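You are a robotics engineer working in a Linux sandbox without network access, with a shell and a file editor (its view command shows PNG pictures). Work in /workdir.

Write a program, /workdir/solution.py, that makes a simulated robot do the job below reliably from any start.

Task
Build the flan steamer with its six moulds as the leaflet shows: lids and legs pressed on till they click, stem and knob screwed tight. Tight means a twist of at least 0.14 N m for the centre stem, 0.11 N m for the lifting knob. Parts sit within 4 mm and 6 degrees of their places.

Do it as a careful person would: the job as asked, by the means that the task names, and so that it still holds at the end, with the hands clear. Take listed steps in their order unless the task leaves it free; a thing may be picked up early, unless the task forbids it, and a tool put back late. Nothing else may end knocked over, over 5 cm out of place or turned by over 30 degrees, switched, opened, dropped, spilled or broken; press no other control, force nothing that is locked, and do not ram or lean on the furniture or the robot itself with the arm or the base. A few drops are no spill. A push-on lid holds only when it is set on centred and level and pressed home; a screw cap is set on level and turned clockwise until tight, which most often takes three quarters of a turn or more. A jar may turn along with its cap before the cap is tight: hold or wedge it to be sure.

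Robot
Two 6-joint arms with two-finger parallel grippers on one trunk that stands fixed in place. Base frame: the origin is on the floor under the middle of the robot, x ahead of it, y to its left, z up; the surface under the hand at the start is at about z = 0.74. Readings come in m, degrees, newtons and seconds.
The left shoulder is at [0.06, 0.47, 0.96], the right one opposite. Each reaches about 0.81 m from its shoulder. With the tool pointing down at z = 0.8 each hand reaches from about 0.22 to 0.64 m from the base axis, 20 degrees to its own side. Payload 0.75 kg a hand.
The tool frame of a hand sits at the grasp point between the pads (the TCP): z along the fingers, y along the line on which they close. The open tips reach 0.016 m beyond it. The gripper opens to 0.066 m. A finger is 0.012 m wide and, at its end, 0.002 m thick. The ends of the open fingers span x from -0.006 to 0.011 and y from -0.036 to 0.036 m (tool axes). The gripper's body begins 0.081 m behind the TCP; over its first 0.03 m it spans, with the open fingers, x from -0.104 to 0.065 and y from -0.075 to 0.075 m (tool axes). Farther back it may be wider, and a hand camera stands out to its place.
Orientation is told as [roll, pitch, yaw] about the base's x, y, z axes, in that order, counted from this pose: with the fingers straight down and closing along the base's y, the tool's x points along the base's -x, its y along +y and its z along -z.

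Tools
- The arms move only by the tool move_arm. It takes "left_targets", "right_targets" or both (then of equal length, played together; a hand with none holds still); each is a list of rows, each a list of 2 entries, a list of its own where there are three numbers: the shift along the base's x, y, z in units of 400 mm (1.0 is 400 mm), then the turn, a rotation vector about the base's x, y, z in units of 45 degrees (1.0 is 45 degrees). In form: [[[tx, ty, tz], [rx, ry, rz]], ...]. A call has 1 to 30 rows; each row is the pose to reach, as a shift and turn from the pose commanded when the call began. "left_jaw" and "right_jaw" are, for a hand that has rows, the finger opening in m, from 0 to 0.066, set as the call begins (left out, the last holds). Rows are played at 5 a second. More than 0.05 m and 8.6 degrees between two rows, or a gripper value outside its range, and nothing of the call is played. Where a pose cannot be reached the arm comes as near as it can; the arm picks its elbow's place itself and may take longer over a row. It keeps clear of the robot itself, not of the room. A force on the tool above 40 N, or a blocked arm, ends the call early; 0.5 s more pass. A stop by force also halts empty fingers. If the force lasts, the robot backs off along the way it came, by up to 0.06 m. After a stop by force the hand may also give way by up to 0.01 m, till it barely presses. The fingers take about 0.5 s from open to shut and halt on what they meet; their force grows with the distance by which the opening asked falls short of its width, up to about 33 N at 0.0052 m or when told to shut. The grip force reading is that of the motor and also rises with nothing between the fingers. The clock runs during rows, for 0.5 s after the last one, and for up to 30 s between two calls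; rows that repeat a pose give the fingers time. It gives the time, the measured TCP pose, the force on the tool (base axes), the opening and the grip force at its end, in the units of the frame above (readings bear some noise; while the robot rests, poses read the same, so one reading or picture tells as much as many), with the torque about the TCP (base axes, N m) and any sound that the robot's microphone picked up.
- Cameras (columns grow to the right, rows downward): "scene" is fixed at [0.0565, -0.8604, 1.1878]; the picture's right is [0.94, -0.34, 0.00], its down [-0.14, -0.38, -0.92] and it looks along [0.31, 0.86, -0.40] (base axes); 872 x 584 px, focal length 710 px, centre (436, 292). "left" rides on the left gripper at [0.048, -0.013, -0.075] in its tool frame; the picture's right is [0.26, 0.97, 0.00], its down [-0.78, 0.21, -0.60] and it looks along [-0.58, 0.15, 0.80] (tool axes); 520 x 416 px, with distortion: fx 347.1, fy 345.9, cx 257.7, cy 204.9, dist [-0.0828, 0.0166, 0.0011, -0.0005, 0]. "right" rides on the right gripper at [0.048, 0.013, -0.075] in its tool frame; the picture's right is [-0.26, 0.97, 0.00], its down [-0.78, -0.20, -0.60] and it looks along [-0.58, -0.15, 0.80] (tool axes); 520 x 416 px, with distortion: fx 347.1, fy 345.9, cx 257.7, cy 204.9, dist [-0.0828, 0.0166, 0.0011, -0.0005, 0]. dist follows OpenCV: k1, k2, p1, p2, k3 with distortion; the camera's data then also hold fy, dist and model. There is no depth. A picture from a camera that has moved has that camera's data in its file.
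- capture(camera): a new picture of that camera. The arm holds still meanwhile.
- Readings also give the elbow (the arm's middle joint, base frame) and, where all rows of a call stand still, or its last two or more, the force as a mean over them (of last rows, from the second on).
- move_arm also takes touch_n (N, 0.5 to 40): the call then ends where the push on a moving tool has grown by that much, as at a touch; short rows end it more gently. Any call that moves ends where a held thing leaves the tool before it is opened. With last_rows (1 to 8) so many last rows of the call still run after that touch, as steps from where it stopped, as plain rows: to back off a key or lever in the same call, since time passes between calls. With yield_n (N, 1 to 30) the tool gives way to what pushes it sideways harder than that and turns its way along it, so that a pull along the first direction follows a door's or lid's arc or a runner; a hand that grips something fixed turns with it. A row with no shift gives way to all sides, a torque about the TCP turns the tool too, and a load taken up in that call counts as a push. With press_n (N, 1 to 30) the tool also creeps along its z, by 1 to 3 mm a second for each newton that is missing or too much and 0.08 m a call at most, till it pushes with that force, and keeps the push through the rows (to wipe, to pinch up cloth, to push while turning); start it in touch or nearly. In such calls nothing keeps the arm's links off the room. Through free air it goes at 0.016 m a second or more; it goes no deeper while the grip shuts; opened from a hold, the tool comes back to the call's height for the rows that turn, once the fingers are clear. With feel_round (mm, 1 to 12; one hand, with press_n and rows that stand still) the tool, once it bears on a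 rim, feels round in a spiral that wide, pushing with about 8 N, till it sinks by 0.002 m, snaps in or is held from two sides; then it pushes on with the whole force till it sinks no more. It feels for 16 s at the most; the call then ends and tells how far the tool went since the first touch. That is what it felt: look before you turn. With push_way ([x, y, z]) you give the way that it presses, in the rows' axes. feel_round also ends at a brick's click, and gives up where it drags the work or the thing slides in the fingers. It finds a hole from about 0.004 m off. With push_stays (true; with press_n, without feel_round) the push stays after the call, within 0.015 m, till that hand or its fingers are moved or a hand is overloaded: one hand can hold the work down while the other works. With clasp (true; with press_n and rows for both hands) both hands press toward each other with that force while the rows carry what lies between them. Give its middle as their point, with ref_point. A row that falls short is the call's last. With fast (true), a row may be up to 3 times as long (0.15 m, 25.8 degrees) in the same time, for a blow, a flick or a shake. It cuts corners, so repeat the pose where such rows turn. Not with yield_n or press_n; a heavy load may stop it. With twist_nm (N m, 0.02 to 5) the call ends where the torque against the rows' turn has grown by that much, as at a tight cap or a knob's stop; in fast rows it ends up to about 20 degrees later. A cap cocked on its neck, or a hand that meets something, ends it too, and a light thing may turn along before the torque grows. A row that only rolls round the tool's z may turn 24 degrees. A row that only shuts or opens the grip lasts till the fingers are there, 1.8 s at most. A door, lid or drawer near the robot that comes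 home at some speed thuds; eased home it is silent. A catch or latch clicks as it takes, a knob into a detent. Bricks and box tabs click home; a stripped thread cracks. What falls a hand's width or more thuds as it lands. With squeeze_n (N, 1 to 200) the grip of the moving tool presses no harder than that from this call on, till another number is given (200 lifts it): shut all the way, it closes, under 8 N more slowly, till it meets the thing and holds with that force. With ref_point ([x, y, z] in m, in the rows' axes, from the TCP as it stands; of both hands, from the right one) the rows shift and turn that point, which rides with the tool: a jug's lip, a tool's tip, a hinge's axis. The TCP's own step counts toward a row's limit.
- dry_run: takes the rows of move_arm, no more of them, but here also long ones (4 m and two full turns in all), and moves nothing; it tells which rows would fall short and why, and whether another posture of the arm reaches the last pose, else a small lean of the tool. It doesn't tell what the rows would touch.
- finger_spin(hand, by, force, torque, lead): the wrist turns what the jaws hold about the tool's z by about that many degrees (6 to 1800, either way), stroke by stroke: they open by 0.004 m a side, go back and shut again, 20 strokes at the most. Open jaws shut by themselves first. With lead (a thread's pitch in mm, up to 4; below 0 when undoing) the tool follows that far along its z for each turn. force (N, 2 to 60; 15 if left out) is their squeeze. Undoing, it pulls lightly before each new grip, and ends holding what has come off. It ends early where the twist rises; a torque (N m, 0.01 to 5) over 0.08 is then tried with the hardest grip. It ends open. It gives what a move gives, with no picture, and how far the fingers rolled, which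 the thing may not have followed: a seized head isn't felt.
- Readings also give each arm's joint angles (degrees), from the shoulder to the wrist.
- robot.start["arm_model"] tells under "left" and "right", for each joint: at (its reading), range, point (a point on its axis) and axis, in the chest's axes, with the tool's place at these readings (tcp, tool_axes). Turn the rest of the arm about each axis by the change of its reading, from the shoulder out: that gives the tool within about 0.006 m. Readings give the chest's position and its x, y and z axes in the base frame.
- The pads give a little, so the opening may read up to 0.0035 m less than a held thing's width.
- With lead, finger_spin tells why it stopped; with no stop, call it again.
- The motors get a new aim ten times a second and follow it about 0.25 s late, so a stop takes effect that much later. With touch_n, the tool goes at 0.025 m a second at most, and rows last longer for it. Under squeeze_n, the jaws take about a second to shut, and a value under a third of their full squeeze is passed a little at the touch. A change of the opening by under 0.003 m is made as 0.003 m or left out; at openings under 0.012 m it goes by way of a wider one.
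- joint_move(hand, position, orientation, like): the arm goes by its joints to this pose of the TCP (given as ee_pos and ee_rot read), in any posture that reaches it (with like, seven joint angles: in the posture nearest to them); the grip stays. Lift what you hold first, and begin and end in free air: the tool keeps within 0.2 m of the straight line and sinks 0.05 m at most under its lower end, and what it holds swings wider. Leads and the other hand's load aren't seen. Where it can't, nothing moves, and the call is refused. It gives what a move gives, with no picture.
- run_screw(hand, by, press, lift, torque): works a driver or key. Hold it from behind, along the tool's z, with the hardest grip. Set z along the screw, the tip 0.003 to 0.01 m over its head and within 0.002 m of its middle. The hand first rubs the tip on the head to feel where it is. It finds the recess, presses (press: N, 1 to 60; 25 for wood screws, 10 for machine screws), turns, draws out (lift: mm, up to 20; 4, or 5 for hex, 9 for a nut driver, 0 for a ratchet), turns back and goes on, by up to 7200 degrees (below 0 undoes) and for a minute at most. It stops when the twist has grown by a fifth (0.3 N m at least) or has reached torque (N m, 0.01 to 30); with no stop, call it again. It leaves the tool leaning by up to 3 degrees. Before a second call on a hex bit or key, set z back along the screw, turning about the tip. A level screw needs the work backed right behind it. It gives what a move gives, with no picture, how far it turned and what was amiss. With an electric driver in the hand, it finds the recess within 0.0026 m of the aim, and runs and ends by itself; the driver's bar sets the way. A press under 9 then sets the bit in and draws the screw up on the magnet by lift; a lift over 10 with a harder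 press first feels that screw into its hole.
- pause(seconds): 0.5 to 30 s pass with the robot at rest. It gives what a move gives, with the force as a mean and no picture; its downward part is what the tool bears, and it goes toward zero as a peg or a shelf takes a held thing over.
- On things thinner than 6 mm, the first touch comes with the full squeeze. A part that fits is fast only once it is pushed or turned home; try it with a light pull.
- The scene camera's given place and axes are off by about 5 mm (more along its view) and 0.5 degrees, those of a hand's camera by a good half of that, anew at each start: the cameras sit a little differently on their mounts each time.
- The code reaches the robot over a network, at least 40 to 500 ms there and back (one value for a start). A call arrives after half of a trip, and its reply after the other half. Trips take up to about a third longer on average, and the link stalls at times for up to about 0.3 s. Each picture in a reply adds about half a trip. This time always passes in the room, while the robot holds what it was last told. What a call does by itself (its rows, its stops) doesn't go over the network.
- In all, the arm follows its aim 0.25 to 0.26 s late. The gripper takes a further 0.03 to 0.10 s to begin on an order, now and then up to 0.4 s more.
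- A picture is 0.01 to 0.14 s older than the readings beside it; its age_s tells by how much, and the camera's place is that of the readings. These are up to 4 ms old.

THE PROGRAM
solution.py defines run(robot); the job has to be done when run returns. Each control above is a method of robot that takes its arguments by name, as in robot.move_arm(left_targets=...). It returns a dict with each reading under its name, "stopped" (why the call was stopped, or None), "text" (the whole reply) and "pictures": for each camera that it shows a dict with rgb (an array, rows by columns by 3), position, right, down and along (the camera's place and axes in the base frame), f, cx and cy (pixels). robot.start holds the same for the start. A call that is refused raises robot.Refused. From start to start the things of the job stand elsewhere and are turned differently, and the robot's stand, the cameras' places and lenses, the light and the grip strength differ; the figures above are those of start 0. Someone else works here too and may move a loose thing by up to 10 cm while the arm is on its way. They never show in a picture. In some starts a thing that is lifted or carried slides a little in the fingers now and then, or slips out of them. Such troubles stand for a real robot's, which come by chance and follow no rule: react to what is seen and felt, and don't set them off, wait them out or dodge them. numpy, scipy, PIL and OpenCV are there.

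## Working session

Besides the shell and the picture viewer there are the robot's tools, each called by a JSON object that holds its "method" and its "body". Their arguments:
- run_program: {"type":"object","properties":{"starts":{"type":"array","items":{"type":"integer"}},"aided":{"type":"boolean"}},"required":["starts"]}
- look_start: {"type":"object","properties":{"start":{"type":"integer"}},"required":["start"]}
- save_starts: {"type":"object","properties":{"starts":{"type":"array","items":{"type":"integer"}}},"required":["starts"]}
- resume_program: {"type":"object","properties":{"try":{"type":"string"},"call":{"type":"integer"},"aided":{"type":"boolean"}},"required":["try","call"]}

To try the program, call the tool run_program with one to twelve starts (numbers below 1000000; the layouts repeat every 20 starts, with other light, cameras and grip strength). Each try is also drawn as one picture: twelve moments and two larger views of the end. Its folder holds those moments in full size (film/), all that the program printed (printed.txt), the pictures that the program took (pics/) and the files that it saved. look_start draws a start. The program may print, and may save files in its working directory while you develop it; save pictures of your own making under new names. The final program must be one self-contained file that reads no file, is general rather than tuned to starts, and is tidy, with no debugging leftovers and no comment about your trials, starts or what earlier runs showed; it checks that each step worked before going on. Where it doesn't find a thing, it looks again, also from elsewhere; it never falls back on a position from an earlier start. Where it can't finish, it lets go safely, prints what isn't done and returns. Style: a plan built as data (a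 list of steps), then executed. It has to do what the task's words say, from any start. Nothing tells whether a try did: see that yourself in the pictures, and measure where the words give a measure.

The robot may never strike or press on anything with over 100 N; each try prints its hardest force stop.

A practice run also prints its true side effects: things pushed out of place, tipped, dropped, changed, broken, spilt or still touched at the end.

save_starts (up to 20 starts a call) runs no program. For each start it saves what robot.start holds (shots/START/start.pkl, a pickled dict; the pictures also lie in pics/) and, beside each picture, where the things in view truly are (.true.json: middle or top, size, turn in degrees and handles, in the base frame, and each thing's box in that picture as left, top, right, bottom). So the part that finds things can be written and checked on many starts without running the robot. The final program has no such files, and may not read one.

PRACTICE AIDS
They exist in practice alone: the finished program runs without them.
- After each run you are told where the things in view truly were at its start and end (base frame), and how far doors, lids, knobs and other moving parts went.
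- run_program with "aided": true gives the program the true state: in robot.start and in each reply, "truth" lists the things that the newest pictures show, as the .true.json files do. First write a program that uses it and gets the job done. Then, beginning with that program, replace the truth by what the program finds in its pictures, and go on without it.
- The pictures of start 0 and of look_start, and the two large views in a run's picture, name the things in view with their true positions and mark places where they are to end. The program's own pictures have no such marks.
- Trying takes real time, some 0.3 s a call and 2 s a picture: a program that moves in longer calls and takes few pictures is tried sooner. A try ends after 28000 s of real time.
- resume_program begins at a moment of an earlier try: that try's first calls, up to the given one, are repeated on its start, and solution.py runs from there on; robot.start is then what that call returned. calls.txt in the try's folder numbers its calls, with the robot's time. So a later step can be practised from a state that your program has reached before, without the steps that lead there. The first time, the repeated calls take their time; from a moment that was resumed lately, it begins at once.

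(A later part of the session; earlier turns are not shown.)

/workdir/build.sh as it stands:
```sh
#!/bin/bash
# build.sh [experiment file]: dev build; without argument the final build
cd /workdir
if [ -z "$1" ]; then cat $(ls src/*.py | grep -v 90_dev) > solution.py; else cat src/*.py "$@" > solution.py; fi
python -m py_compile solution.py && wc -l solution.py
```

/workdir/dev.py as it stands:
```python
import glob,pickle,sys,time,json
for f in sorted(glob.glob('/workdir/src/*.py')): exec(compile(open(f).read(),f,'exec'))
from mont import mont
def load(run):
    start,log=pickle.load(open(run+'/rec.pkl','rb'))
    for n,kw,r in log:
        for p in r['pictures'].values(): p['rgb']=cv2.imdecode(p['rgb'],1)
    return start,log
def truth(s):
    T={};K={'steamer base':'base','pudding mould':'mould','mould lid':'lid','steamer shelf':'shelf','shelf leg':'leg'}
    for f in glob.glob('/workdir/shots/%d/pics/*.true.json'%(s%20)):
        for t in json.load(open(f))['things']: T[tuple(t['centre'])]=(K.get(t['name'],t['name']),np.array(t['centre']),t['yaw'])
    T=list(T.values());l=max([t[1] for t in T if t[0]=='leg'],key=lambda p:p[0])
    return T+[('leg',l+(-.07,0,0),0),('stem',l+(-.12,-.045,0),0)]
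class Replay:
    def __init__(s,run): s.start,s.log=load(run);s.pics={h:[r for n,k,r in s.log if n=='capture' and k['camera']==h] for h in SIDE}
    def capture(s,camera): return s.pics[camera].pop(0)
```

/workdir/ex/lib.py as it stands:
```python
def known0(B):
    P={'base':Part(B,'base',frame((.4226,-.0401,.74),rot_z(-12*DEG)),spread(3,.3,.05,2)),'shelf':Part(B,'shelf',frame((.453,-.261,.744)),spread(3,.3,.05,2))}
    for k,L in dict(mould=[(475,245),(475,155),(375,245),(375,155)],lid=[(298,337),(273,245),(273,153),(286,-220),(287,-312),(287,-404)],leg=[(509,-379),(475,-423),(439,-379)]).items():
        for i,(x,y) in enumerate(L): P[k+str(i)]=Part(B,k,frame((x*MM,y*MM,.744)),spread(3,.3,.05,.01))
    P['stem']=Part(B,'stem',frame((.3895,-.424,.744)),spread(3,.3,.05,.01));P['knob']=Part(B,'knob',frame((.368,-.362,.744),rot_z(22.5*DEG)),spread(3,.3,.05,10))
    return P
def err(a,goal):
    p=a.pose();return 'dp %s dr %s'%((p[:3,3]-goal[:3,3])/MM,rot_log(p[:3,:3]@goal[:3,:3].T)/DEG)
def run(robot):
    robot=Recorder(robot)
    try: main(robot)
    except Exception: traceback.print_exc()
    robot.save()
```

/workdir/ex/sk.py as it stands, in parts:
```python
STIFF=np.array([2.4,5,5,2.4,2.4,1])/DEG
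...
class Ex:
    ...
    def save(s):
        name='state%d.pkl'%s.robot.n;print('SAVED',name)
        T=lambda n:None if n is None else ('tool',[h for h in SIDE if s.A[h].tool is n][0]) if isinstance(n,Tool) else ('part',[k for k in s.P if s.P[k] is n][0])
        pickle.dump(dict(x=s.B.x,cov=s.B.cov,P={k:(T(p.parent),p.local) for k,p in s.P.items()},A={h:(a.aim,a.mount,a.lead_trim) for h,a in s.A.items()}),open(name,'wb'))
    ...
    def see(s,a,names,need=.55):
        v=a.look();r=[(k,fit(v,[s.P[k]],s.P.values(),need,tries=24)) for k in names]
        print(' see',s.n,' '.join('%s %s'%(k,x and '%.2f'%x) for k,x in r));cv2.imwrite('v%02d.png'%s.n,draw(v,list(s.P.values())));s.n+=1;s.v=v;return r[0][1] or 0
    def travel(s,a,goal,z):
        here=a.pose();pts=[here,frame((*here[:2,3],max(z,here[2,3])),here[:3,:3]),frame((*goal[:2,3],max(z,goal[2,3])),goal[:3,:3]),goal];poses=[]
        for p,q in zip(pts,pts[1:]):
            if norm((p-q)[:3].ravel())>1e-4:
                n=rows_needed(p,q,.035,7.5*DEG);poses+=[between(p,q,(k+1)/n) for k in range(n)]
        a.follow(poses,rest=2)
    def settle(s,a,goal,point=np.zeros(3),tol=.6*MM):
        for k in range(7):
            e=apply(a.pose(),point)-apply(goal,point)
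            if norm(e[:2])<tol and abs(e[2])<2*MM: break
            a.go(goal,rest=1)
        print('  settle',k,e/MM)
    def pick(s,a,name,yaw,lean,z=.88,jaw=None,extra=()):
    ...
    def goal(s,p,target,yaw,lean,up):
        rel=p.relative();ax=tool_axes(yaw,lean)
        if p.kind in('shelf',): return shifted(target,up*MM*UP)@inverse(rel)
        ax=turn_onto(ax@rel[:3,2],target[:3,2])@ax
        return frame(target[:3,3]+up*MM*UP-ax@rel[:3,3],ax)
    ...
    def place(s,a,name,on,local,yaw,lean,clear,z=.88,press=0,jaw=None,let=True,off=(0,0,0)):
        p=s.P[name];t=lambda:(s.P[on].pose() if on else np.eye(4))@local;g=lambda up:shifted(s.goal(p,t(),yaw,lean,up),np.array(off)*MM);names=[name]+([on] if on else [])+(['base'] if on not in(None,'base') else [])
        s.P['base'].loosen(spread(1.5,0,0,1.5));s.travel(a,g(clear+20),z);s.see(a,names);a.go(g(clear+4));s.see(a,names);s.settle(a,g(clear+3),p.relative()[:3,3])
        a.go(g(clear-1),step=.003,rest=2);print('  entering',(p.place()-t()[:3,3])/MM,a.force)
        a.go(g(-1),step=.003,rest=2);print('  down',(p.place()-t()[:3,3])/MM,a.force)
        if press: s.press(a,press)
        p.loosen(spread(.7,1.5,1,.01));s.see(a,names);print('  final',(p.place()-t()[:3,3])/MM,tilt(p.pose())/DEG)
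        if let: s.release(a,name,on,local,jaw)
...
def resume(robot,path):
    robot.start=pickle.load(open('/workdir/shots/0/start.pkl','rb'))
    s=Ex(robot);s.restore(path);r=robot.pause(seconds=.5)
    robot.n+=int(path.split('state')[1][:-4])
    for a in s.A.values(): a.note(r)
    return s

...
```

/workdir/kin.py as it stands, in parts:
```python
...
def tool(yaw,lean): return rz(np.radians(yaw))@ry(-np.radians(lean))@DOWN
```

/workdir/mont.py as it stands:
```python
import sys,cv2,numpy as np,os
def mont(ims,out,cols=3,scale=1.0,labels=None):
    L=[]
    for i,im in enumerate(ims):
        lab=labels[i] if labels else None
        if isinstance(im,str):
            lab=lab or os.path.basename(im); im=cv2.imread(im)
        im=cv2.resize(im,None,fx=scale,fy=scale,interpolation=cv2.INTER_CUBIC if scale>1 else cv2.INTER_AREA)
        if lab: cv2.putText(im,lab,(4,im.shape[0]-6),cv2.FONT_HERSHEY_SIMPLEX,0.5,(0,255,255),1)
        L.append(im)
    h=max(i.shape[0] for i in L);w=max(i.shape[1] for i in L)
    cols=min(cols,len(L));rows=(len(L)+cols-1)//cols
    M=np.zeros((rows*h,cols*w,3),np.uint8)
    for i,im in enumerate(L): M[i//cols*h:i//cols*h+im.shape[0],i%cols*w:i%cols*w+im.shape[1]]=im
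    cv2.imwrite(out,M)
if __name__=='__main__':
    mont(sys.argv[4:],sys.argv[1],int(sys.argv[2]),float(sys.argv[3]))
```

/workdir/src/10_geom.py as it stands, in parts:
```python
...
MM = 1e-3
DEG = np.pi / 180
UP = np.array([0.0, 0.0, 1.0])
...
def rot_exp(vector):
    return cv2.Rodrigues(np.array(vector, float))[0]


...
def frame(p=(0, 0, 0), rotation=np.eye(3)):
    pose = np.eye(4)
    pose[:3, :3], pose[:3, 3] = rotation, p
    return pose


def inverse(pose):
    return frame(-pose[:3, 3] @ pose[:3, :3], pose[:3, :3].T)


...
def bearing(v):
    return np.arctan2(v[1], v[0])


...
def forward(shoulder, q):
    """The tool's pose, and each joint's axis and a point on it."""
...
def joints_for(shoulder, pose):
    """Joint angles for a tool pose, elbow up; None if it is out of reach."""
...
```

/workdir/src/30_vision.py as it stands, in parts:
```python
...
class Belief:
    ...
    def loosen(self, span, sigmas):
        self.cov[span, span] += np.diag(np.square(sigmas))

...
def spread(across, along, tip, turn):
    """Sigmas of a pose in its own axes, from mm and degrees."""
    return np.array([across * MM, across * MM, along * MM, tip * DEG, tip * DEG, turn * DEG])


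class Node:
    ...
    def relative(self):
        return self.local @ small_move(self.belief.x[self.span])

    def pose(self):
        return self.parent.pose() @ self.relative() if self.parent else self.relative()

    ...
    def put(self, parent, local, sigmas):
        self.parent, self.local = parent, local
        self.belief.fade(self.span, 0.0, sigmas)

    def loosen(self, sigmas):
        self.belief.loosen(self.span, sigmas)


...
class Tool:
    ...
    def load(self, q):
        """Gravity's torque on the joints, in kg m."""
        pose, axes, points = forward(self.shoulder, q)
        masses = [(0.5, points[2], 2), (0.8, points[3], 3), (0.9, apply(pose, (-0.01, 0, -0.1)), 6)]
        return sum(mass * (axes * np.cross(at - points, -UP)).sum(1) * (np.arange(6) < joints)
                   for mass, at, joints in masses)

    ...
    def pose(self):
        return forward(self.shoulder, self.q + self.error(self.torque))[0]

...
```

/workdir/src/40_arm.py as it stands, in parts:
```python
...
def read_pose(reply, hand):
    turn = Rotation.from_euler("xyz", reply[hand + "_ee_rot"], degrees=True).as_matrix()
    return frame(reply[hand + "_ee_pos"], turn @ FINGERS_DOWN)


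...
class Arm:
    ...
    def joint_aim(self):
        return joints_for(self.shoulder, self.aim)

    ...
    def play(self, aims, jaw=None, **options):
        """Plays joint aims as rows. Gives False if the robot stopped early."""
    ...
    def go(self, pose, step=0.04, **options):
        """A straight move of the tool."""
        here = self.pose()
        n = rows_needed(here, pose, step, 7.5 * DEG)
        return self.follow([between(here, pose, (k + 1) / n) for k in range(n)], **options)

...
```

```bash
cd /workdir; sed -i 's/and .joints allow. not in l\]/and "joints allow" not in l and not l.startswith("stops so far")]/' src/90_dev.py; grep -n "stops so far" src/90_dev.py | head -2; grep -v "move_arm   stops so far" runs/014_start0/printed.txt | cut -c1-220 | head -120
```

```text
11:            extra=[l for l in r['text'].split('\n') if not l.startswith(('t:','left_','right_','chest','taken')) and "joints allow" not in l and not l.startswith("stops so far")]
 see 0 shelf 0.82 leg0 0.84 leg1 0.76 leg2 0.82 stem 0.81
 see 1 leg0 0.79
 see 2 leg0 0.73
  settle 1 [ 0.26 -0.21  0.74]
 see 3 leg0 0.84
  at grasp dp [ 0.29 -0.33 -1.04] dr [-0.24 -0.04  0.24]
  width 0.0125 33.2 [4.5 1.3 8.3]
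 see 4 leg0 0.65
  held leg0 0.0125 [-0.13  0.26 -0.1   0.28  0.06 -0.  ]
 see 5 leg0 0.65 base 0.84
 see 6 leg0 0.71 base 0.81
  settle 3 [-0.16 -0.42 -0.42]
  entering [0.62 1.37 8.83] [1.5 1.4 2. ]
  down [0.79 1.04 0.94] [3.1 3.2 6.2]
  press 4.0 [-0.08 -0.11  0.01] [-2.2 -3.4  7.9] 0.0125
  press 8.0 [-0.18 -0.21 -0.19] [ 2.6  3.6 12.1] 0.0125
  press 12.0 [-0.18 -0.41 -0.39] [ 2.6  3.6 15. ] 0.0125
  #137 move_arm   heard: snap
  relax [-0.17 -0.82 -1.28] [-1.6 -3.4  6.9]
 see 7 leg0 0.28 base 0.82
  final [ 0.42  0.01 -0.3 ] 0.37789656955713274
 see 8 leg0 0.80 base 0.84
  placed leg0 [-0.1  -0.03  0.13] 0.25806492637936645
  settle 4 [-0.19  0.31  1.52]
  pin 0.0044
 see 9 leg0 0.68
  press 4.0 [-0.01 -0.18 -0.12] [ 4.5  4.  16.7] 0.0044
  press 8.0 [-0.28 -0.35 -0.07] [-2.4 -2.8 13.2] 0.0044
  press 12.0 [-0.19 -0.35 -0.17] [-0.8 -2.1 17.7] 0.0044
  press 16.0 [-0.19 -0.35 -0.27] [ 3.6  5.4 23.3] 0.0044
  press 20.0 [-0.19 -0.33 -1.06] [ 5.   6.4 23.9] 0.0044
  press 24.0 [-0.3  -0.42 -1.46] [ 1.   1.2 22.8] 0.0044
  press 28.0 [-0.69 -0.94 -4.07] [ 4.6  5.6 23.7] 0.0045
  press 32.0 [-0.8  -0.93 -4.57] [-0.1  1.  27. ] 0.0045
  press 36.0 [-1.1  -0.73 -4.77] [ 7.2  8.5 34.3] 0.0045
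  relax [-1.28 -0.95 -4.47] [-5.4 -7.   2.9]
 see 10 leg0 0.72 base 0.76
[67.84 -0.04 13.06]
 see 11 leg1 0.79
 see 12 leg1 0.78
  settle 5 [-0.31 -0.14 -0.02]
 see 13 leg1 0.66
  at grasp dp [-0.07 -0.43  1.01] dr [-0.25 -0.11  0.04]
  width 0.0125 33.2 [3.  0.7 8.6]
 see 14 leg1 0.66
  held leg1 0.0125 [ 0.08 -0.2  -0.29  0.21 -0.16  0.  ]
 see 15 leg1 0.61 base 0.84
 see 16 leg1 0.55 base 0.85
  settle 0 [-0.43 -0.02 -0.8 ]
  entering [-0.15 -0.1   7.05] [1.3 1.  2. ]
  down [ 0.17 -0.01  1.42] [ 0.5 -1.6  7.6]
  press 4.0 [-0.   0.2 -0.2] [-2.9 -7.3 10.1] 0.0125
  #185 move_arm   heard: snap
  press 8.0 [-0.    0.31 -1.29] [ 3.5  6.1 16.3] 0.0125
  relax [ 0.09  0.4  -1.29] [ 4.   5.6 11.6]
 see 17 leg1 0.37 base 0.84
  final [0.12 0.12 0.25] 0.21977153341032368
 see 18 leg1 0.74 base 0.84
  placed leg1 [ 0.01 -0.25 -0.05] 0.27806493234382607
  settle 1 [ 0.13 -0.33 -1.25]
  pin 0.0045
 see 19 leg1 0.59
  press 4.0 [0.02 0.35 0.11] [ 0.6  1.3 13. ] 0.0045
  press 8.0 [0.12 0.36 0.11] [ 1.5  4.3 18. ] 0.0045
  press 12.0 [0.12 0.36 0.01] [ 0.6  1.7 18.1] 0.0045
  press 16.0 [0.1  0.27 0.  ] [ 1.7  4.8 21.6] 0.0045
  press 20.0 [ 0.01 -0.11 -0.56] [ 0.4  0.6 22. ] 0.0045
  press 24.0 [-0.1  -0.01 -0.97] [ 3.   5.1 27.1] 0.0045
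  press 28.0 [-0.1  -0.1  -0.96] [-3.1 -6.7 22.6] 0.0045
  press 32.0 [-0.1  -0.11 -1.07] [-3.  -4.5 28.6] 0.0045
  #204 move_arm STOP stopped in row 2 (right hand): the force on the tool passed its limit at 41 N (the readings are from after the stop); the commanded pose is now the measured one stops so far: 1, the hardest at 41 N |
  press 36.0 [-0.1  -0.12 -0.69] [-1.  -0.9  1. ] 0.0045
  #205 joint_move   stops so far: 1, the hardest at 41 N
 see 20 leg1 0.77 base 0.86
[-34.15  58.56  13.76]
 see 21 leg2 0.80
 see 22 leg2 0.73
  settle 3 [ 0.14 -0.2  -0.35]
 see 23 leg2 0.69
  at grasp dp [0.16 0.25 0.67] dr [-0.21 -0.3  -0.09]
  width 0.0125 33.1 [2.1 0.9 7.4]
 see 24 leg2 0.71
  held leg2 0.0125 [ 0.04  0.32 -0.01  0.18 -0.11  0.  ]
 see 25 leg2 0.70 base 0.82
 see 26 leg2 0.71 base 0.86
  settle 0 [ 0.53 -0.05  0.29]
  entering [-0.06 -1.53  8.16] [-1.8 -3.2  2.9]
  down [ 0.2  -0.04  0.75] [-0.5 -0.6 10.2]
  press 4.0 [0.34 0.85 0.  ] [ 1.6  1.8 14.9] 0.0125
  press 8.0 [ 0.52  1.19 -0.18] [ 1.2  2.1 16.9] 0.0125
  press 12.0 [ 0.34  1.11 -0.16] [ 2.7  4.6 19.4] 0.0125
  relax [0.34 1.11 0.05] [ 0.7 -0.7  9. ]
 see 27 leg2 0.57 base 0.87
  final [1.65 1.8  1.46] 1.213836877035865
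 see 28 leg2 0.78 base 0.86
  placed leg2 [0.27 0.24 0.78] 0.08576359302792026
  settle 6 [0.35 0.57 0.34]
  pin 0.0046
 see 29 leg2 0.76
  press 4.0 [ 0.57  0.57 -0.06] [-1.4 -3.6  8.9] 0.0046
  press 8.0 [ 0.64  1.1  -0.16] [ 0.1 -1.3 10.9] 0.0046
  press 12.0 [ 0.52  1.58 -0.48] [-1.1 -4.1 15.4] 0.0046
  press 16.0 [ 0.74  1.5  -0.56] [-0.7 -1.  18.8] 0.0046
  press 20.0 [ 0.54  1.6  -0.56] [ 0.6 -1.  21.9] 0.0046
  press 24.0 [ 0.54  1.6  -0.66] [ 0.8  1.3 24.8] 0.0046
  #253 move_arm   heard: snap | stops so far: 1, the hardest at 41 N
  press 28.0 [ 0.36  0.39 -1.44] [ 1.4  0.1 27.7] 0.0047
  relax [ 0.28  0.28 -1.24] [-4.2 -9.3  2.6]
 see 30 leg2 0.76 base 0.86
[-34.16 -58.97  13.43]
SAVED state257.pkl
```

View /workdir/runs/014_start0/film.png

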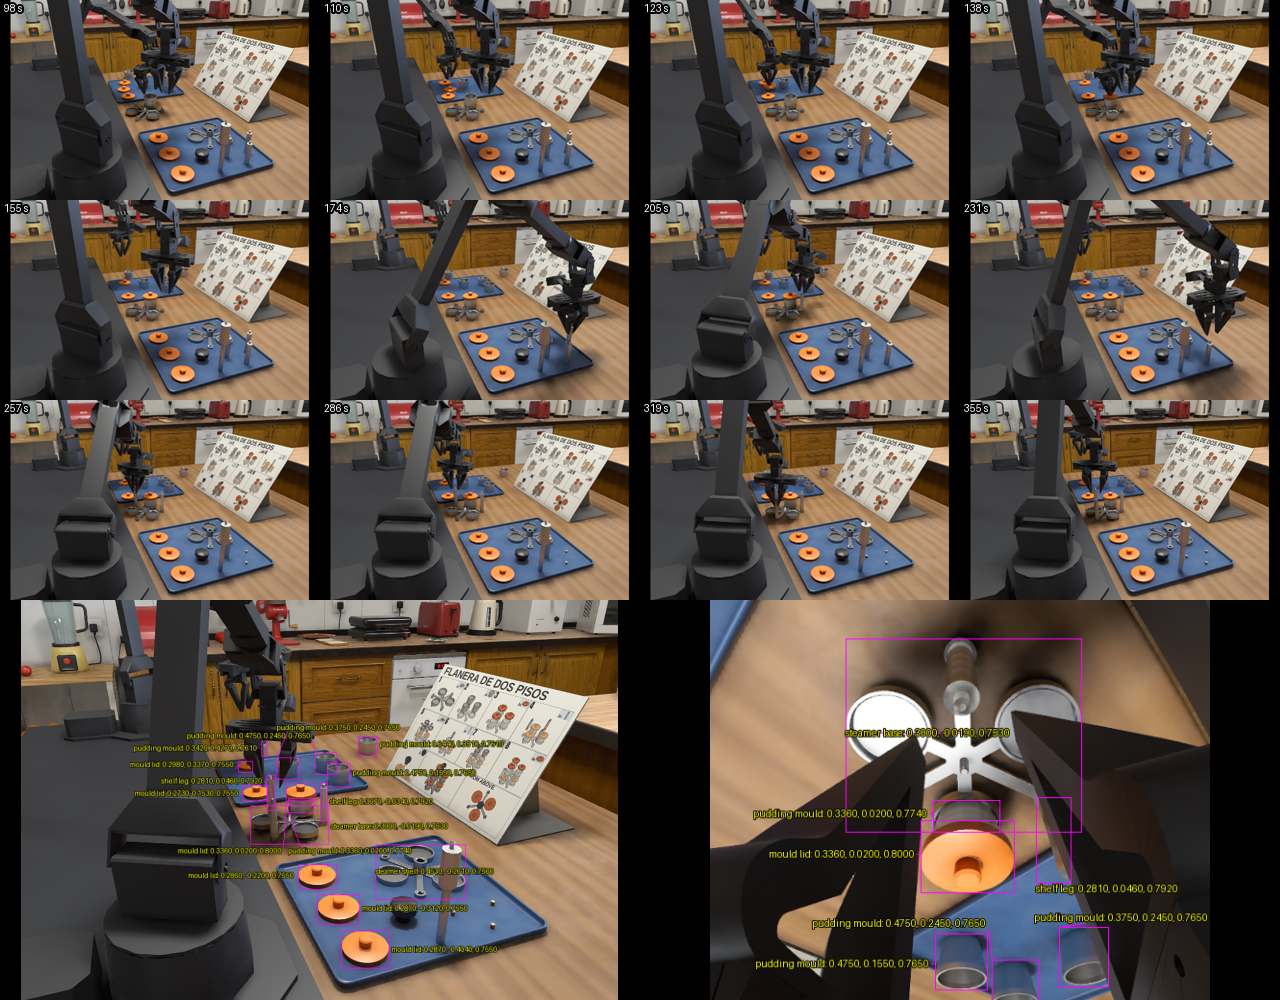

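```bash
cd /workdir
cat > ex/e6.py <<'E'
def main(robot):
    s=resume(robot,'/workdir/runs/014_start0/state257.pkl');L,R=s.A['left'],s.A['right'];P=s.P
    s.pick(R,'shelf',60*DEG,0,z=.92)
    s.place(R,'shelf','base',frame((0,0,.081)),0,0,9,z=.93,press=8)
    s.save()
    global PADP
    PADP=np.array([0,0,9*MM])
    s.pick(R,'stem',60*DEG,0,z=.96)
    p=P['stem'];t=lambda z:P['base'].pose()@frame((0,0,z*MM));g=lambda z:s.goal(p,t(z),0*DEG,0,0);names=['stem','shelf','base']
    s.travel(R,g(125),1.02);s.see(R,names);R.go(g(110));s.see(R,names);s.settle(R,g(108),p.relative()[:3,3])
    for z in (100,90,60,35,28,24,20,16,12,8):
        R.go(g(z),step=.004,rest=2);print(z,(p.place()-t(z)[:3,3])/MM,R.force,R.reply['right_moment'])
        if z in(90,35,20,8): s.see(R,['shelf','base'])
        if R.force[2]>14: break
    s.save()
E
./build.sh ex/lib.py ex/sk.py ex/e6.py; tail -3 runs/014_start0/calls.txt | cut -c1-200
```

```text
1055 solution.py
255 352.9 s move_arm
256 354.2 s move_arm
257 354.5 s capture
```

{"method": "resume_program", "body": {"try": "014_start0", "call": 257, "aided": true}}

```text
start 0: the program ran to its end; ended at 465 s after 68 calls; force stops 1, the hardest at 41 N; side effects: flan stem is still touched; picture: runs/015_start0/film.png
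truly, at the start (base frame, m): steamer base middle [0.423, -0.04, 0.753], turned -102.0 degrees; pudding mould middle [0.644, 0.351, 0.761], turned 42.0 degrees; pudding mould middle [0.475, 0.245, 0.765], turned -90.0 degrees; pudding mould middle [0.475, 0.155, 0.765], turned -90.0 degrees; pudding mould middle [0.342, 0.427, 0.761], turned 44.0 degrees; pudding mould middle [0.375, 0.245, 0.765], turned -90.0 degrees; pudding mould middle [0.375, 0.155, 0.765], turned -90.0 degrees; steamer shelf middle [0.453, -0.261, 0.756], turned -90.0 degrees; mould lid middle [0.298, 0.337, 0.755], turned -13.0 degrees; mould lid middle [0.273, 0.245, 0.755], turned -90.0 degrees; mould lid middle [0.273, 0.153, 0.755], turned -90.0 degrees; mould lid middle [0.286, -0.22, 0.755], turned -90.0 degrees; mould lid middle [0.287, -0.312, 0.755], turned -90.0 degrees; mould lid middle [0.287, -0.404, 0.755], turned -90.0 degrees; shelf leg middle [0.509, -0.379, 0.782], turned -90.0 degrees; shelf leg middle [0.475, -0.423, 0.782], turned -90.0 degrees
truly, at the end (base frame, m): steamer base middle [0.3, -0.019, 0.753], turned -103.0 degrees; pudding mould middle [0.644, 0.351, 0.761], turned 42.0 degrees; pudding mould middle [0.475, 0.245, 0.765], turned -90.0 degrees; pudding mould middle [0.475, 0.155, 0.765], turned -90.0 degrees; pudding mould middle [0.342, 0.427, 0.761], turned 44.0 degrees; pudding mould middle [0.375, 0.245, 0.765], turned -90.0 degrees; pudding mould middle [0.336, 0.019, 0.774], turned -105.0 degrees; steamer shelf middle [0.3, -0.019, 0.833], turned -103.0 degrees; mould lid middle [0.298, 0.337, 0.755], turned -13.0 degrees; mould lid middle [0.336, 0.019, 0.8], turned -106.0 degrees; mould lid middle [0.273, 0.153, 0.755], turned -90.0 degrees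; mould lid middle [0.286, -0.22, 0.755], turned -90.0 degrees; mould lid middle [0.286, -0.312, 0.755], turned -90.0 degrees; mould lid middle [0.287, -0.404, 0.755], turned -90.0 degrees; shelf leg middle [0.367, -0.034, 0.792], turned -159.0 degrees; shelf leg middle [0.281, 0.046, 0.792], turned -140.0 degrees
 see 0 shelf 0.85
 see 1 shelf 0.85
  settle 6 [ 0.68 -0.57  1.04]
 see 2 shelf 0.84
  at grasp dp [-0.04  1.35  1.02] dr [ 0.06 -0.14  0.07]
  width 0.0216 32.9 [1.  0.6 8.3]
 see 3 shelf 0.86
  held shelf 0.0216 [-0.21 -0.03 -0.14  0.19 -0.01 -0.01]
 see 4 shelf 0.80 base 0.74
 see 5 shelf 0.80 base 0.76
  settle 3 [ 0.54 -0.15 -1.05]
  entering [-0.77 -1.    6.94] [-0.2 -2.3 -0.3]
  down [-0.03 -0.23  0.11] [2.  2.4 9.7]
  press 4.0 [-0.02 -0.1  -0.01] [-0.9 -2.6  8.8] 0.0216
  press 8.0 [-0.02 -0.1  -0.11] [ 0.6  1.  13.8] 0.0216
  relax [-0.12 -0.1  -0.01] [-1.9 -3.5  4.2]
 see 6 shelf 0.80 base 0.77
  final [-0.46 -0.35  0.37] 0.09903757859276767
 see 7 shelf 0.79 base 0.77
  placed shelf [-0.33 -0.34  0.3 ] 0.025755143217386117
SAVED state291.pkl
 see 8 stem 0.88
 see 9 stem 0.86
  settle 2 [-0.06 -0.25 -0.17]
 see 10 stem 0.80
  at grasp dp [-0.69  0.06 -0.23] dr [-0.05 -0.11  0.12]
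  width 0.0228 33.0 [ 3.2 -0.2  9.4]
 see 11 stem 0.77
  held stem 0.0228 [ 0.49 -0.03 -0.04 -0.04 -0.22 -0.  ]
 see 12 stem 0.67 shelf 0.82 base 0.53
 see 13 stem 0.70 shelf 0.86 base 0.62
  settle 4 [-0.36  0.01  1.35]
100 [-0.16 -0.77 -2.13] [0.7 1.6 3.1] [-0.17, 0.08, 0.01]
90 [-0.29 -0.87 -1.51] [0.1 0.6 1.4] [-0.04, 0.0, -0.01]
 see 14 shelf 0.86 base 0.73
60 [-0.51 -0.56 -0.85] [0.9 2.  2.6] [-0.17, 0.05, 0.02]
35 [ 0.66 -0.67 -0.53] [0.9 2.  1.5] [-0.12, 0.15, 0.0]
 see 15 shelf 0.78 base 0.82
28 [-0.06 -0.94 -0.81] [1.3 1.3 0.7] [-0.11, 0.07, 0.03]
24 [-0.   -0.52 -0.02] [1.6 2.9 2.3] [-0.15, 0.01, 0.02]
20 [-0.14 -0.37 -1.15] [0.3 2.1 1.9] [-0.18, 0.0, 0.0]
 see 16 shelf 0.74 base 0.81
16 [ 0.35 -0.87  1.82] [ -5.6 -10.9   1. ] [0.1, -0.05, 0.06]
12 [0.43 0.17 5.67] [-2.7 -5.3 12.7] [-0.24, -0.23, 0.04]
8 [1.79 1.05 9.74] [-0.4 -2.1 19.6] [-0.5, 0.23, 0.03]
 see 17 shelf 0.72 base 0.81
SAVED state325.pkl
```

```bash
cd /workdir
python - <<'E'
import pickle
s=pickle.load(open('/workdir/shots/0/start.pkl','rb'))
print({k:v for k,v in s['arm_model']['right'].items()})
E
cat > ex/e7.py <<'E'
def main(robot):
    s=resume(robot,'/workdir/runs/015_start0/state325.pkl');L,R=s.A['left'],s.A['right'];P=s.P
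    p=P['stem'];t=lambda z:P['base'].pose()@frame((0,0,z*MM));g=lambda z:s.goal(p,t(z),0*DEG,0,0)
    R.go(g(22),step=.004,rest=2);R.go(g(17.5),step=.003,rest=2)
    q=R.tool.q;pose,ax,pt=forward(R.shoulder,q);per=(ax*np.cross(pose[:3,3]-pt,-UP)).sum(1)/STIFF;aim=R.joint_aim()
    R.play([aim+8*per]*2);print(q/DEG,R.force,R.reply['right_moment'])
    e=np.array([0,0,0,0,0,1.])
    aim=aim+8*per
    for stroke in range(4):
        n=0
        while aim[5]<150*DEG:
            aim=aim+e*15*DEG;ok=R.play([aim]);n+=1
            print(stroke,'q6 %.1f lag %.2f z %.2f'%(R.tool.q[5]/DEG,(aim[5]-R.tool.q[5])/DEG,R.pose()[2,3]/MM),R.force,R.reply['right_moment'],R.width,R.reply['right_gripper_force'])
            if n%6==0:
                P['base'].loosen(spread(1,0,0,6));s.see(R,['shelf']);print('base',P['base'].place()/MM,bearing(P['base'].pose()[:,0])/DEG)
            if not ok or abs(R.reply['right_moment'][2])>.3: s.save();return
        R.play([aim-4*per]*2,jaw=.04);w=p.pose();p.put(P['base'],inverse(P['base'].pose())@w,spread(.5,2,.5,0))
        R.play([aim-8*per+e*(k*DEG-aim[5]) for k in np.linspace(aim[5]/DEG,-150,40)]);aim[5]=-150*DEG
        s.see(R,['shelf','stem']);print(p.relative()[:3,3]/MM)
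        R.play([aim-8*per]*3,jaw=0);R.play([aim]*2)
    s.save()
E
./build.sh ex/lib.py ex/sk.py ex/e7.py
```

```text
{'at': [50.54, 9.62, 0.0, 73.39, 0.05, 97.73, 50.46], 'range': [[-175.0, 175.0], [-104.0, 70.0], [0.0, 0.0], [2.0, 178.0], [-175.0, 175.0], [-105.0, 126.0], [-175.0, 175.0]], 'point': [[0.06, -0.47, -0.0481], [0.06, -0.47, 0.0], [0.06, -0.47, 0.0], [0.1292, -0.386, 0.2858], [0.2553, -0.2327, 0.3102], [0.3184, -0.1561, 0.3223], [0.3175, -0.157, 0.2176]], 'axis': [[0.0, 0.0, 1.0], [-0.7721, 0.6356, 0.0], [0.0, 0.0, 0.0], [-0.7721, 0.6356, 0.0], [0.6308, 0.7663, 0.1217], [-0.7721, 0.6355, 0.0009], [-0.0089, -0.0094, -0.9999]], 'slides': [False, False, False, False, False, False, False], 'tcp': [0.3167, -0.1579, 0.1226], 'tool_axes': [[-1.0, -0.0007, 0.0081], [-0.0008, 1.0, -0.0094], [-0.0081, -0.0094, -0.9999]]}
1061 solution.py
```

{"method": "resume_program", "body": {"try": "015_start0", "call": 325, "aided": true}}

```text
start 0: the program ran to its end; ended at 628 s after 108 calls; force stops 0; side effects: flan stem is still touched; picture: runs/016_start0/film.png
truly, at the start (base frame, m): steamer base middle [0.423, -0.04, 0.753], turned -102.0 degrees; pudding mould middle [0.644, 0.351, 0.761], turned 42.0 degrees; pudding mould middle [0.475, 0.245, 0.765], turned -90.0 degrees; pudding mould middle [0.475, 0.155, 0.765], turned -90.0 degrees; pudding mould middle [0.342, 0.427, 0.761], turned 44.0 degrees; pudding mould middle [0.375, 0.245, 0.765], turned -90.0 degrees; pudding mould middle [0.375, 0.155, 0.765], turned -90.0 degrees; steamer shelf middle [0.453, -0.261, 0.756], turned -90.0 degrees; mould lid middle [0.298, 0.337, 0.755], turned -13.0 degrees; mould lid middle [0.273, 0.245, 0.755], turned -90.0 degrees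; mould lid middle [0.273, 0.153, 0.755], turned -90.0 degrees; mould lid middle [0.286, -0.22, 0.755], turned -90.0 degrees; mould lid middle [0.287, -0.312, 0.755], turned -90.0 degrees; mould lid middle [0.287, -0.404, 0.755], turned -90.0 degrees; shelf leg middle [0.509, -0.379, 0.782], turned -90.0 degrees; shelf leg middle [0.475, -0.423, 0.782], turned -90.0 degrees
truly, at the end (base frame, m): steamer base middle [0.299, -0.018, 0.753], turned -110.0 degrees; pudding mould middle [0.644, 0.351, 0.761], turned 42.0 degrees; pudding mould middle [0.475, 0.245, 0.765], turned -90.0 degrees; pudding mould middle [0.475, 0.155, 0.765], turned -90.0 degrees; pudding mould middle [0.342, 0.427, 0.761], turned 44.0 degrees; pudding mould middle [0.375, 0.245, 0.765], turned -90.0 degrees; pudding mould middle [0.339, 0.016, 0.774], turned -112.0 degrees; steamer shelf middle [0.298, -0.018, 0.833], turned -110.0 degrees; mould lid middle [0.298, 0.337, 0.755], turned -13.0 degrees; mould lid middle [0.339, 0.016, 0.8], turned -112.0 degrees; mould lid middle [0.273, 0.153, 0.755], turned -90.0 degrees; mould lid middle [0.286, -0.22, 0.755], turned -90.0 degrees; mould lid middle [0.286, -0.312, 0.755], turned -90.0 degrees; mould lid middle [0.287, -0.404, 0.755], turned -90.0 degrees; shelf leg middle [0.363, -0.041, 0.792], turned -166.0 degrees; shelf leg middle [0.287, 0.049, 0.792], turned -147.0 degrees
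.3] [-0.2, -0.08, 0.03] 0.0226 32.8
2 q6 89.5 lag 0.50 z 900.10 [0.1 1.9 0.7] [-0.16, 0.0, 0.06] 0.0226 32.8
2 q6 104.4 lag 0.61 z 900.30 [0.4 3.7 1.6] [-0.15, 0.07, 0.04] 0.0226 32.7
2 q6 119.7 lag 0.26 z 899.93 [1.9 2.8 1.5] [-0.19, 0.26, 0.04] 0.0226 33.0
 see 8 shelf 0.75
base [298.24 -19.31 740.8 ] -16.897904911524922
2 q6 134.4 lag 0.59 z 900.06 [ 0.8  1.2 -0.5] [0.01, 0.17, -0.03] 0.0226 32.7
2 q6 149.5 lag 0.51 z 900.06 [1.  1.7 1.2] [-0.21, 0.06, 0.01] 0.0225 32.9
2 q6 164.3 lag 0.70 z 899.66 [2.4 3.5 1.6] [-0.15, -0.13, 0.05] 0.0225 33.2
 see 9 shelf 0.80 stem 0.70
[ 0.31  0.25 16.73]
3 q6 -135.6 lag 0.62 z 902.20 [0.8 0.8 2.7] [-0.24, -0.13, 0.06] 0.0224 32.8
3 q6 -120.4 lag 0.43 z 902.03 [2.4 3.4 6.6] [-0.22, -0.08, 0.06] 0.0224 32.7
3 q6 -105.6 lag 0.63 z 901.80 [ 0.3 -4.  -0.1] [0.24, -0.3, 0.01] 0.0224 32.6
3 q6 -90.6 lag 0.63 z 901.70 [-0.7 -3.   2.2] [0.07, -0.13, 0.02] 0.0224 33.0
3 q6 -75.8 lag 0.80 z 901.67 [-0.3 -0.6  4.8] [-0.16, -0.11, 0.07] 0.0224 32.5
3 q6 -60.7 lag 0.68 z 901.76 [ 0.  -1.8  6. ] [-0.06, -0.15, 0.09] 0.0224 33.0
 see 10 shelf 0.77
base [297.72 -18.99 740.8 ] -17.692226842285184
3 q6 -45.8 lag 0.78 z 901.43 [-0.4 -1.4  6.1] [-0.04, -0.13, 0.05] 0.0224 32.9
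3 q6 -30.6 lag 0.64 z 901.31 [-2.  -2.1  5.5] [-0.02, -0.17, 0.04] 0.0223 32.9
3 q6 -15.3 lag 0.34 z 901.31 [-0.5 -0.5  5.5] [-0.17, -0.05, 0.03] 0.0223 33.2
3 q6 -0.5 lag 0.54 z 901.19 [-1.1  0.1  4.3] [-0.2, -0.11, 0.02] 0.0223 32.9
3 q6 14.4 lag 0.62 z 901.18 [-1.   0.8  3.2] [-0.37, 0.02, 0.06] 0.0223 33.5
3 q6 29.3 lag 0.67 z 901.21 [-1.9  0.1  2.1] [-0.39, -0.11, 0.04] 0.0223 32.9
 see 11 shelf 0.80
base [297.72 -17.48 740.81] -18.61573464424733
3 q6 44.3 lag 0.68 z 901.15 [1.  4.4 3.8] [-0.46, -0.03, 0.04] 0.0224 32.6
3 q6 59.5 lag 0.49 z 901.29 [-1.6  0.5  1.1] [-0.3, -0.01, 0.06] 0.0224 33.1
3 q6 74.4 lag 0.62 z 901.38 [-3.1 -3.3  0.5] [-0.15, -0.07, 0.04] 0.0224 32.9
3 q6 89.4 lag 0.59 z 901.30 [-0.8  1.7  1.2] [-0.2, -0.04, 0.04] 0.0224 33.1
3 q6 104.2 lag 0.75 z 901.30 [-0.4  3.3  0.7] [-0.2, 0.07, 0.04] 0.0224 33.0
3 q6 119.6 lag 0.38 z 901.04 [ 0.5  0.2 -0.5] [-0.1, 0.3, 0.02] 0.0224 32.5
 see 12 shelf 0.75
base [298.54 -19.35 740.8 ] -20.09036318334536
3 q6 134.2 lag 0.85 z 900.78 [-0.2  0.1 -1. ] [-0.14, -0.13, 0.02] 0.0224 32.9
3 q6 149.2 lag 0.83 z 901.03 [-0.9 -0.2 -0.5] [-0.04, -0.08, 0.03] 0.0224 33.1
3 q6 164.5 lag 0.53 z 900.86 [3.4 4.5 3.8] [-0.26, -0.04, 0.05] 0.0224 32.9
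 see 13 shelf 0.78 stem 0.72
[ 0.2   0.23 15.39]
SAVED state433.pkl
```

```bash
cd /workdir; head -62 runs/016_start0/printed.txt | cut -c1-120 | awk 'NR%2==1 || /see|base|^\[/'
```

```text
[60.82 34.23 71.23  3.34 73.68 58.25] [6.1 9.5 4.8] [-0.38, 0.18, -0.02]
0 q6 87.7 lag 0.54 z 894.33 [2.8 4.7 0.9] [-0.17, 0.07, 0.01] 0.0228 33.1
0 q6 117.9 lag 0.33 z 894.35 [2.5 5.5 0.1] [-0.16, 0.15, 0.06] 0.0228 33.7
0 q6 147.9 lag 0.38 z 894.26 [ 2.4  2.2 -1.3] [-0.04, -0.04, 0.01] 0.0228 32.8
 see 0 shelf 0.80
base [298.66 -20.25 740.83] -13.00692532169972
 see 1 shelf 0.80 stem 0.72
[ 0.04  0.19 17.2 ]
1 q6 -135.4 lag 0.39 z 898.26 [2.9 4.1 1.3] [-0.09, -0.06, 0.0] 0.0224 33.4
1 q6 -105.8 lag 0.79 z 897.96 [1.6 1.7 3.2] [-0.18, -0.13, 0.03] 0.0224 32.7
1 q6 -75.5 lag 0.51 z 898.03 [-0.6 -0.9  1.4] [0.23, -0.19, 0.04] 0.0224 33.1
 see 2 shelf 0.77
base [297.79 -19.37 740.81] -12.997363111652172
1 q6 -45.7 lag 0.75 z 897.92 [-0.5 -0.1  2.4] [0.02, -0.27, 0.07] 0.0224 33.3
1 q6 -15.4 lag 0.37 z 897.90 [-1.1 -1.7  0.8] [0.11, 0.0, 0.04] 0.0224 32.5
1 q6 14.5 lag 0.47 z 897.80 [-1.6 -1.3 -0.4] [-0.27, -0.07, 0.05] 0.0224 32.6
 see 3 shelf 0.82
base [297.58 -18.57 740.81] -13.307397132582846
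1 q6 44.4 lag 0.58 z 897.75 [-2.  -2.5 -0.1] [-0.13, -0.12, 0.06] 0.0224 33.1
1 q6 74.5 lag 0.53 z 897.82 [-3.4 -1.1 -1.2] [-0.08, -0.09, 0.05] 0.0224 32.6
1 q6 104.5 lag 0.49 z 897.92 [-0.1 -0.2  0.1] [-0.19, 0.1, 0.02] 0.0224 33.0
 see 4 shelf 0.73
base [298.35 -20.24 740.81] -14.800388224908442
1 q6 134.3 lag 0.75 z 897.32 [0.3 2.6 0. ] [-0.32, 0.14, 0.08] 0.0224 33.0
1 q6 164.4 lag 0.61 z 897.38 [ 1.7  0.5 -0.5] [-0.22, -0.12, 0.03] 0.0224 33.5
 see 5 shelf 0.80 stem 0.74
[ 0.13  0.2  16.45]
2 q6 -120.7 lag 0.72 z 900.83 [1.6 0.5 4.8] [-0.25, -0.03, 0.06] 0.0227 33.5
2 q6 -90.8 lag 0.85 z 900.58 [-0.2 -2.2  4. ] [0.02, -0.21, 0.1] 0.0227 33.1
2 q6 -60.4 lag 0.39 z 900.34 [-1.  -2.3  4.5] [0.03, 0.0, 0.02] 0.0227 33.1
 see 6 shelf 0.78
base [297.75 -18.89 740.8 ] -15.047439651749357
2 q6 -30.9 lag 0.94 z 900.52 [0.3 0.7 5.1] [-0.18, -0.09, 0.04] 0.0227 33.0
2 q6 -0.7 lag 0.69 z 900.19 [-0.2  0.8  3.9] [-0.19, 0.01, 0.02] 0.0226 32.7
2 q6 29.5 lag 0.52 z 900.18 [-1.3  2.1  1.5] [-0.34, -0.01, 0.06] 0.0226 32.8
 see 7 shelf 0.81
base [297.56 -17.52 740.81] -15.907469881318816
2 q6 59.4 lag 0.62 z 900.00 [-2.5  0.9  0.6] [-0.35, -0.09, 0.05] 0.0226 33.1
2 q6 89.5 lag 0.50 z 900.10 [0.1 1.9 0.7] [-0.16, 0.0, 0.06] 0.0226 32.8
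```

```bash
cd /workdir; ls runs/016_start0 | head -30; python mont.py tmp/m.png 3 0.8 runs/016_start0/v00.png runs/016_start0/v05.png runs/016_start0/v13.png
```

```text
calls.txt
film
film.png
pics
printed.txt
rec.pkl
solution.py
state433.pkl
v00.png
v01.png
v02.png
v03.png
v04.png
v05.png
v06.png
v07.png
v08.png
v09.png
v10.png
v11.png
v12.png
v13.png
```

View /workdir/tmp/m.png

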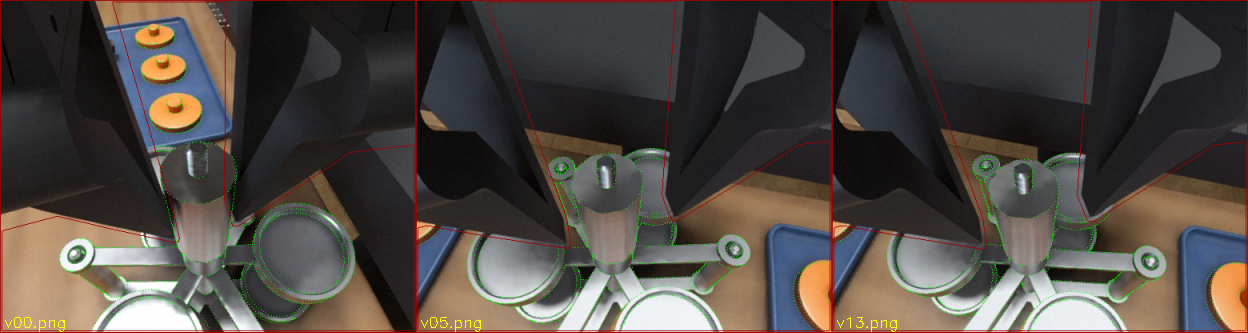

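```bash
cd /workdir; cat > h1.py <<'E'
from dev import *
start,log=load('runs/016_start0')
d=pickle.load(open('runs/015_start0/state325.pkl','rb'));aim=d['A']['right'][0]
sh=np.array(start['arm_model']['right']['point'][1])+start['chest position']
for i,(n,kw,r) in enumerate(log[:45]):
    if n=='move_arm':
        t=kw['right_targets'][-1];aim=frame(aim[:3,3]+np.array(t[0])*.4,rot_exp(np.array(t[1])*45*DEG)@aim[:3,:3])
    if n=='capture':continue
    p=read_pose(r,'right');q=joints_for(sh,p)
    if i<18 or i>30: print(i,len(kw.get('right_targets',[])),kw.get('right_jaw',''),'z %.1f aimz %.1f'%(p[2,3]*1e3,aim[2,3]*1e3),(joints_for(sh,aim)-q)/DEG,r['right_force'],'%.3f'%(np.array(r['right_moment'])@p[:3,2]))
print(log[12][2]['text'])
E
python h1.py
```

```text
0 0  z 894.8 aimz 887.0 [ 0.08  0.81  0.13  0.07 -0.84 -0.14] [-1.8, -2.8, 19.5] 0.017
1 5  z 895.0 aimz 903.6 [ 0.01 -0.48 -0.83  0.22  0.36  0.2 ] [-4.6, -9.8, -4.3] -0.073
2 4  z 895.1 aimz 919.0 [ 0.17 -2.63 -0.08 -0.13 -0.46 -0.01] [4.5, 9.4, -1.4] 0.025
3 2  z 895.1 aimz 909.2 [ 0.16 -1.58 -0.01 -0.1  -0.    0.07] [6.1, 9.5, 4.8] 0.042
4 2  z 894.9 aimz 909.2 [ 0.08 -1.56 -0.08  0.04 -0.11  0.36] [-0.5, -2.4, -5.4] -0.028
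5 2  z 894.8 aimz 909.2 [ 0.06 -1.53 -0.15  0.12 -0.04  0.54] [2.8, 4.7, 0.9] -0.001
6 2  z 894.8 aimz 909.2 [ 0.06 -1.59 -0.05  0.08 -0.18  0.37] [4.2, 4.7, -0.5] 0.028
7 2  z 894.8 aimz 909.2 [ 0.03 -1.56 -0.09  0.18 -0.08  0.33] [2.5, 5.5, 0.1] -0.048
8 2  z 894.7 aimz 909.2 [ 0.06 -1.56 -0.11  0.12 -0.08  0.59] [2.8, 3.6, -1.2] -0.040
9 2  z 894.7 aimz 909.2 [ 0.04 -1.55 -0.14  0.15 -0.13  0.38] [2.4, 2.2, -1.3] -0.010
11 2  z 894.6 aimz 909.2 [ 0.04 -1.5  -0.25  0.14  0.01  0.69] [1.8, 1.6, 0.1] -0.020
12 2 0.04 z 895.1 aimz 914.1 [ 0.04 -1.93 -0.34  0.07 -0.1   0.01] [2.2, 4.0, -0.4] -0.010
13 30  z 897.4 aimz 919.0 [ 0.04 -2.21 -0.36 -0.05 -0.13 -0.34] [1.0, 1.1, -2.4] -0.001
14 10  z 898.3 aimz 919.0 [ 0.04 -2.09 -0.38  0.06 -0.19 -0.6 ] [3.5, 3.1, -2.0] 0.008
16 3 0.0 z 898.7 aimz 919.0 [ 0.02 -2.   -0.46  0.16  0.17 -0.02] [2.9, 6.0, -0.3] -0.005
17 2  z 898.7 aimz 909.2 [ 0.01 -1.18 -0.01  0.12  0.18 -0.03] [2.0, 4.0, 1.0] -0.028
32 2  z 898.2 aimz 909.2 [-0.16 -1.13 -0.18  0.01 -0.22  0.58] [-2.0, -2.5, -0.1] -0.061
33 2  z 898.3 aimz 909.2 [-0.18 -1.14 -0.15  0.02 -0.19  0.45] [-0.9, 0.0, 0.7] -0.026
34 2  z 898.3 aimz 909.2 [-0.2  -1.17 -0.1   0.02 -0.2   0.53] [-3.4, -1.1, -1.2] -0.051
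35 2  z 898.4 aimz 909.2 [-0.22 -1.22  0.01  0.06 -0.32  0.41] [-1.3, 0.9, 0.2] -0.009
36 2  z 898.4 aimz 909.2 [-0.18 -1.22  0.   -0.03 -0.27  0.49] [-0.1, -0.2, 0.1] -0.009
37 2  z 898.0 aimz 909.2 [-0.09 -1.16 -0.18  0.13 -0.05  0.47] [-0.1, 0.8, -0.2] -0.034
39 2  z 897.8 aimz 909.2 [ 0.05 -1.2  -0.14  0.08 -0.13  0.75] [0.3, 2.6, 0.0] -0.063
40 2  z 897.6 aimz 909.2 [ 0.09 -1.21 -0.16  0.1  -0.06  0.69] [-0.2, -0.3, -0.1] -0.029
41 2  z 897.8 aimz 909.2 [ 0.05 -1.27 -0.02  0.22 -0.14  0.61] [1.7, 0.5, -0.5] -0.028
42 2 0.04 z 897.8 aimz 914.1 [ 0.04 -1.64 -0.32  0.05 -0.14  0.16] [0.4, 0.3, -1.9] -0.038
43 30  z 900.4 aimz 919.0 [ 0.07 -1.93 -0.27 -0.07 -0.03 -0.47] [2.4, 5.2, 0.5] 0.003
44 10  z 900.9 aimz 919.0 [ 0.03 -1.91 -0.18  0.13 -0.25 -0.63] [-1.2, -3.5, -2.1] 0.044
t: 481.7
left_ee_pos: [0.2774, 0.2485, 0.9329]
left_ee_rot: [-2.3, -2.3, -36.4]
left_force: [0.0, 0.7, 0.0]
left_moment: [0.03, 0.0, 0.01]
left_grip_width: 0.0319
left_gripper_force: 0.1
left_joint angles: [44.3, -5.3, 0.0, 121.3, 2.3, 61.4, 6.8]
left_elbow: [0.0828, 0.4479, 1.2641]
right_ee_pos: [0.2983, -0.0197, 0.8951]
right_ee_rot: [-2.6, 1.8, -103.2]
right_force: [2.2, 4.0, -0.4]
right_moment: [-0.13, 0.13, 0.02]
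right_grip_width: 0.0398
right_gripper_force: 0.1
right_joint angles: [60.9, 34.0, 0.0, 71.7, 3.1, 73.3, 163.2]
right_elbow: [0.1652, -0.28, 1.1761]
right joints allow a turn about the tool's z of: [10.0, -330.0]
chest position: [0.0001, 0.0, 0.9599]
chest axes: [[1.0, 0.0, 0.0], [0.0, 1.0, 0.0], [0.0, 0.0, 1.0]]
stops so far: 1, the hardest at 41 N
```

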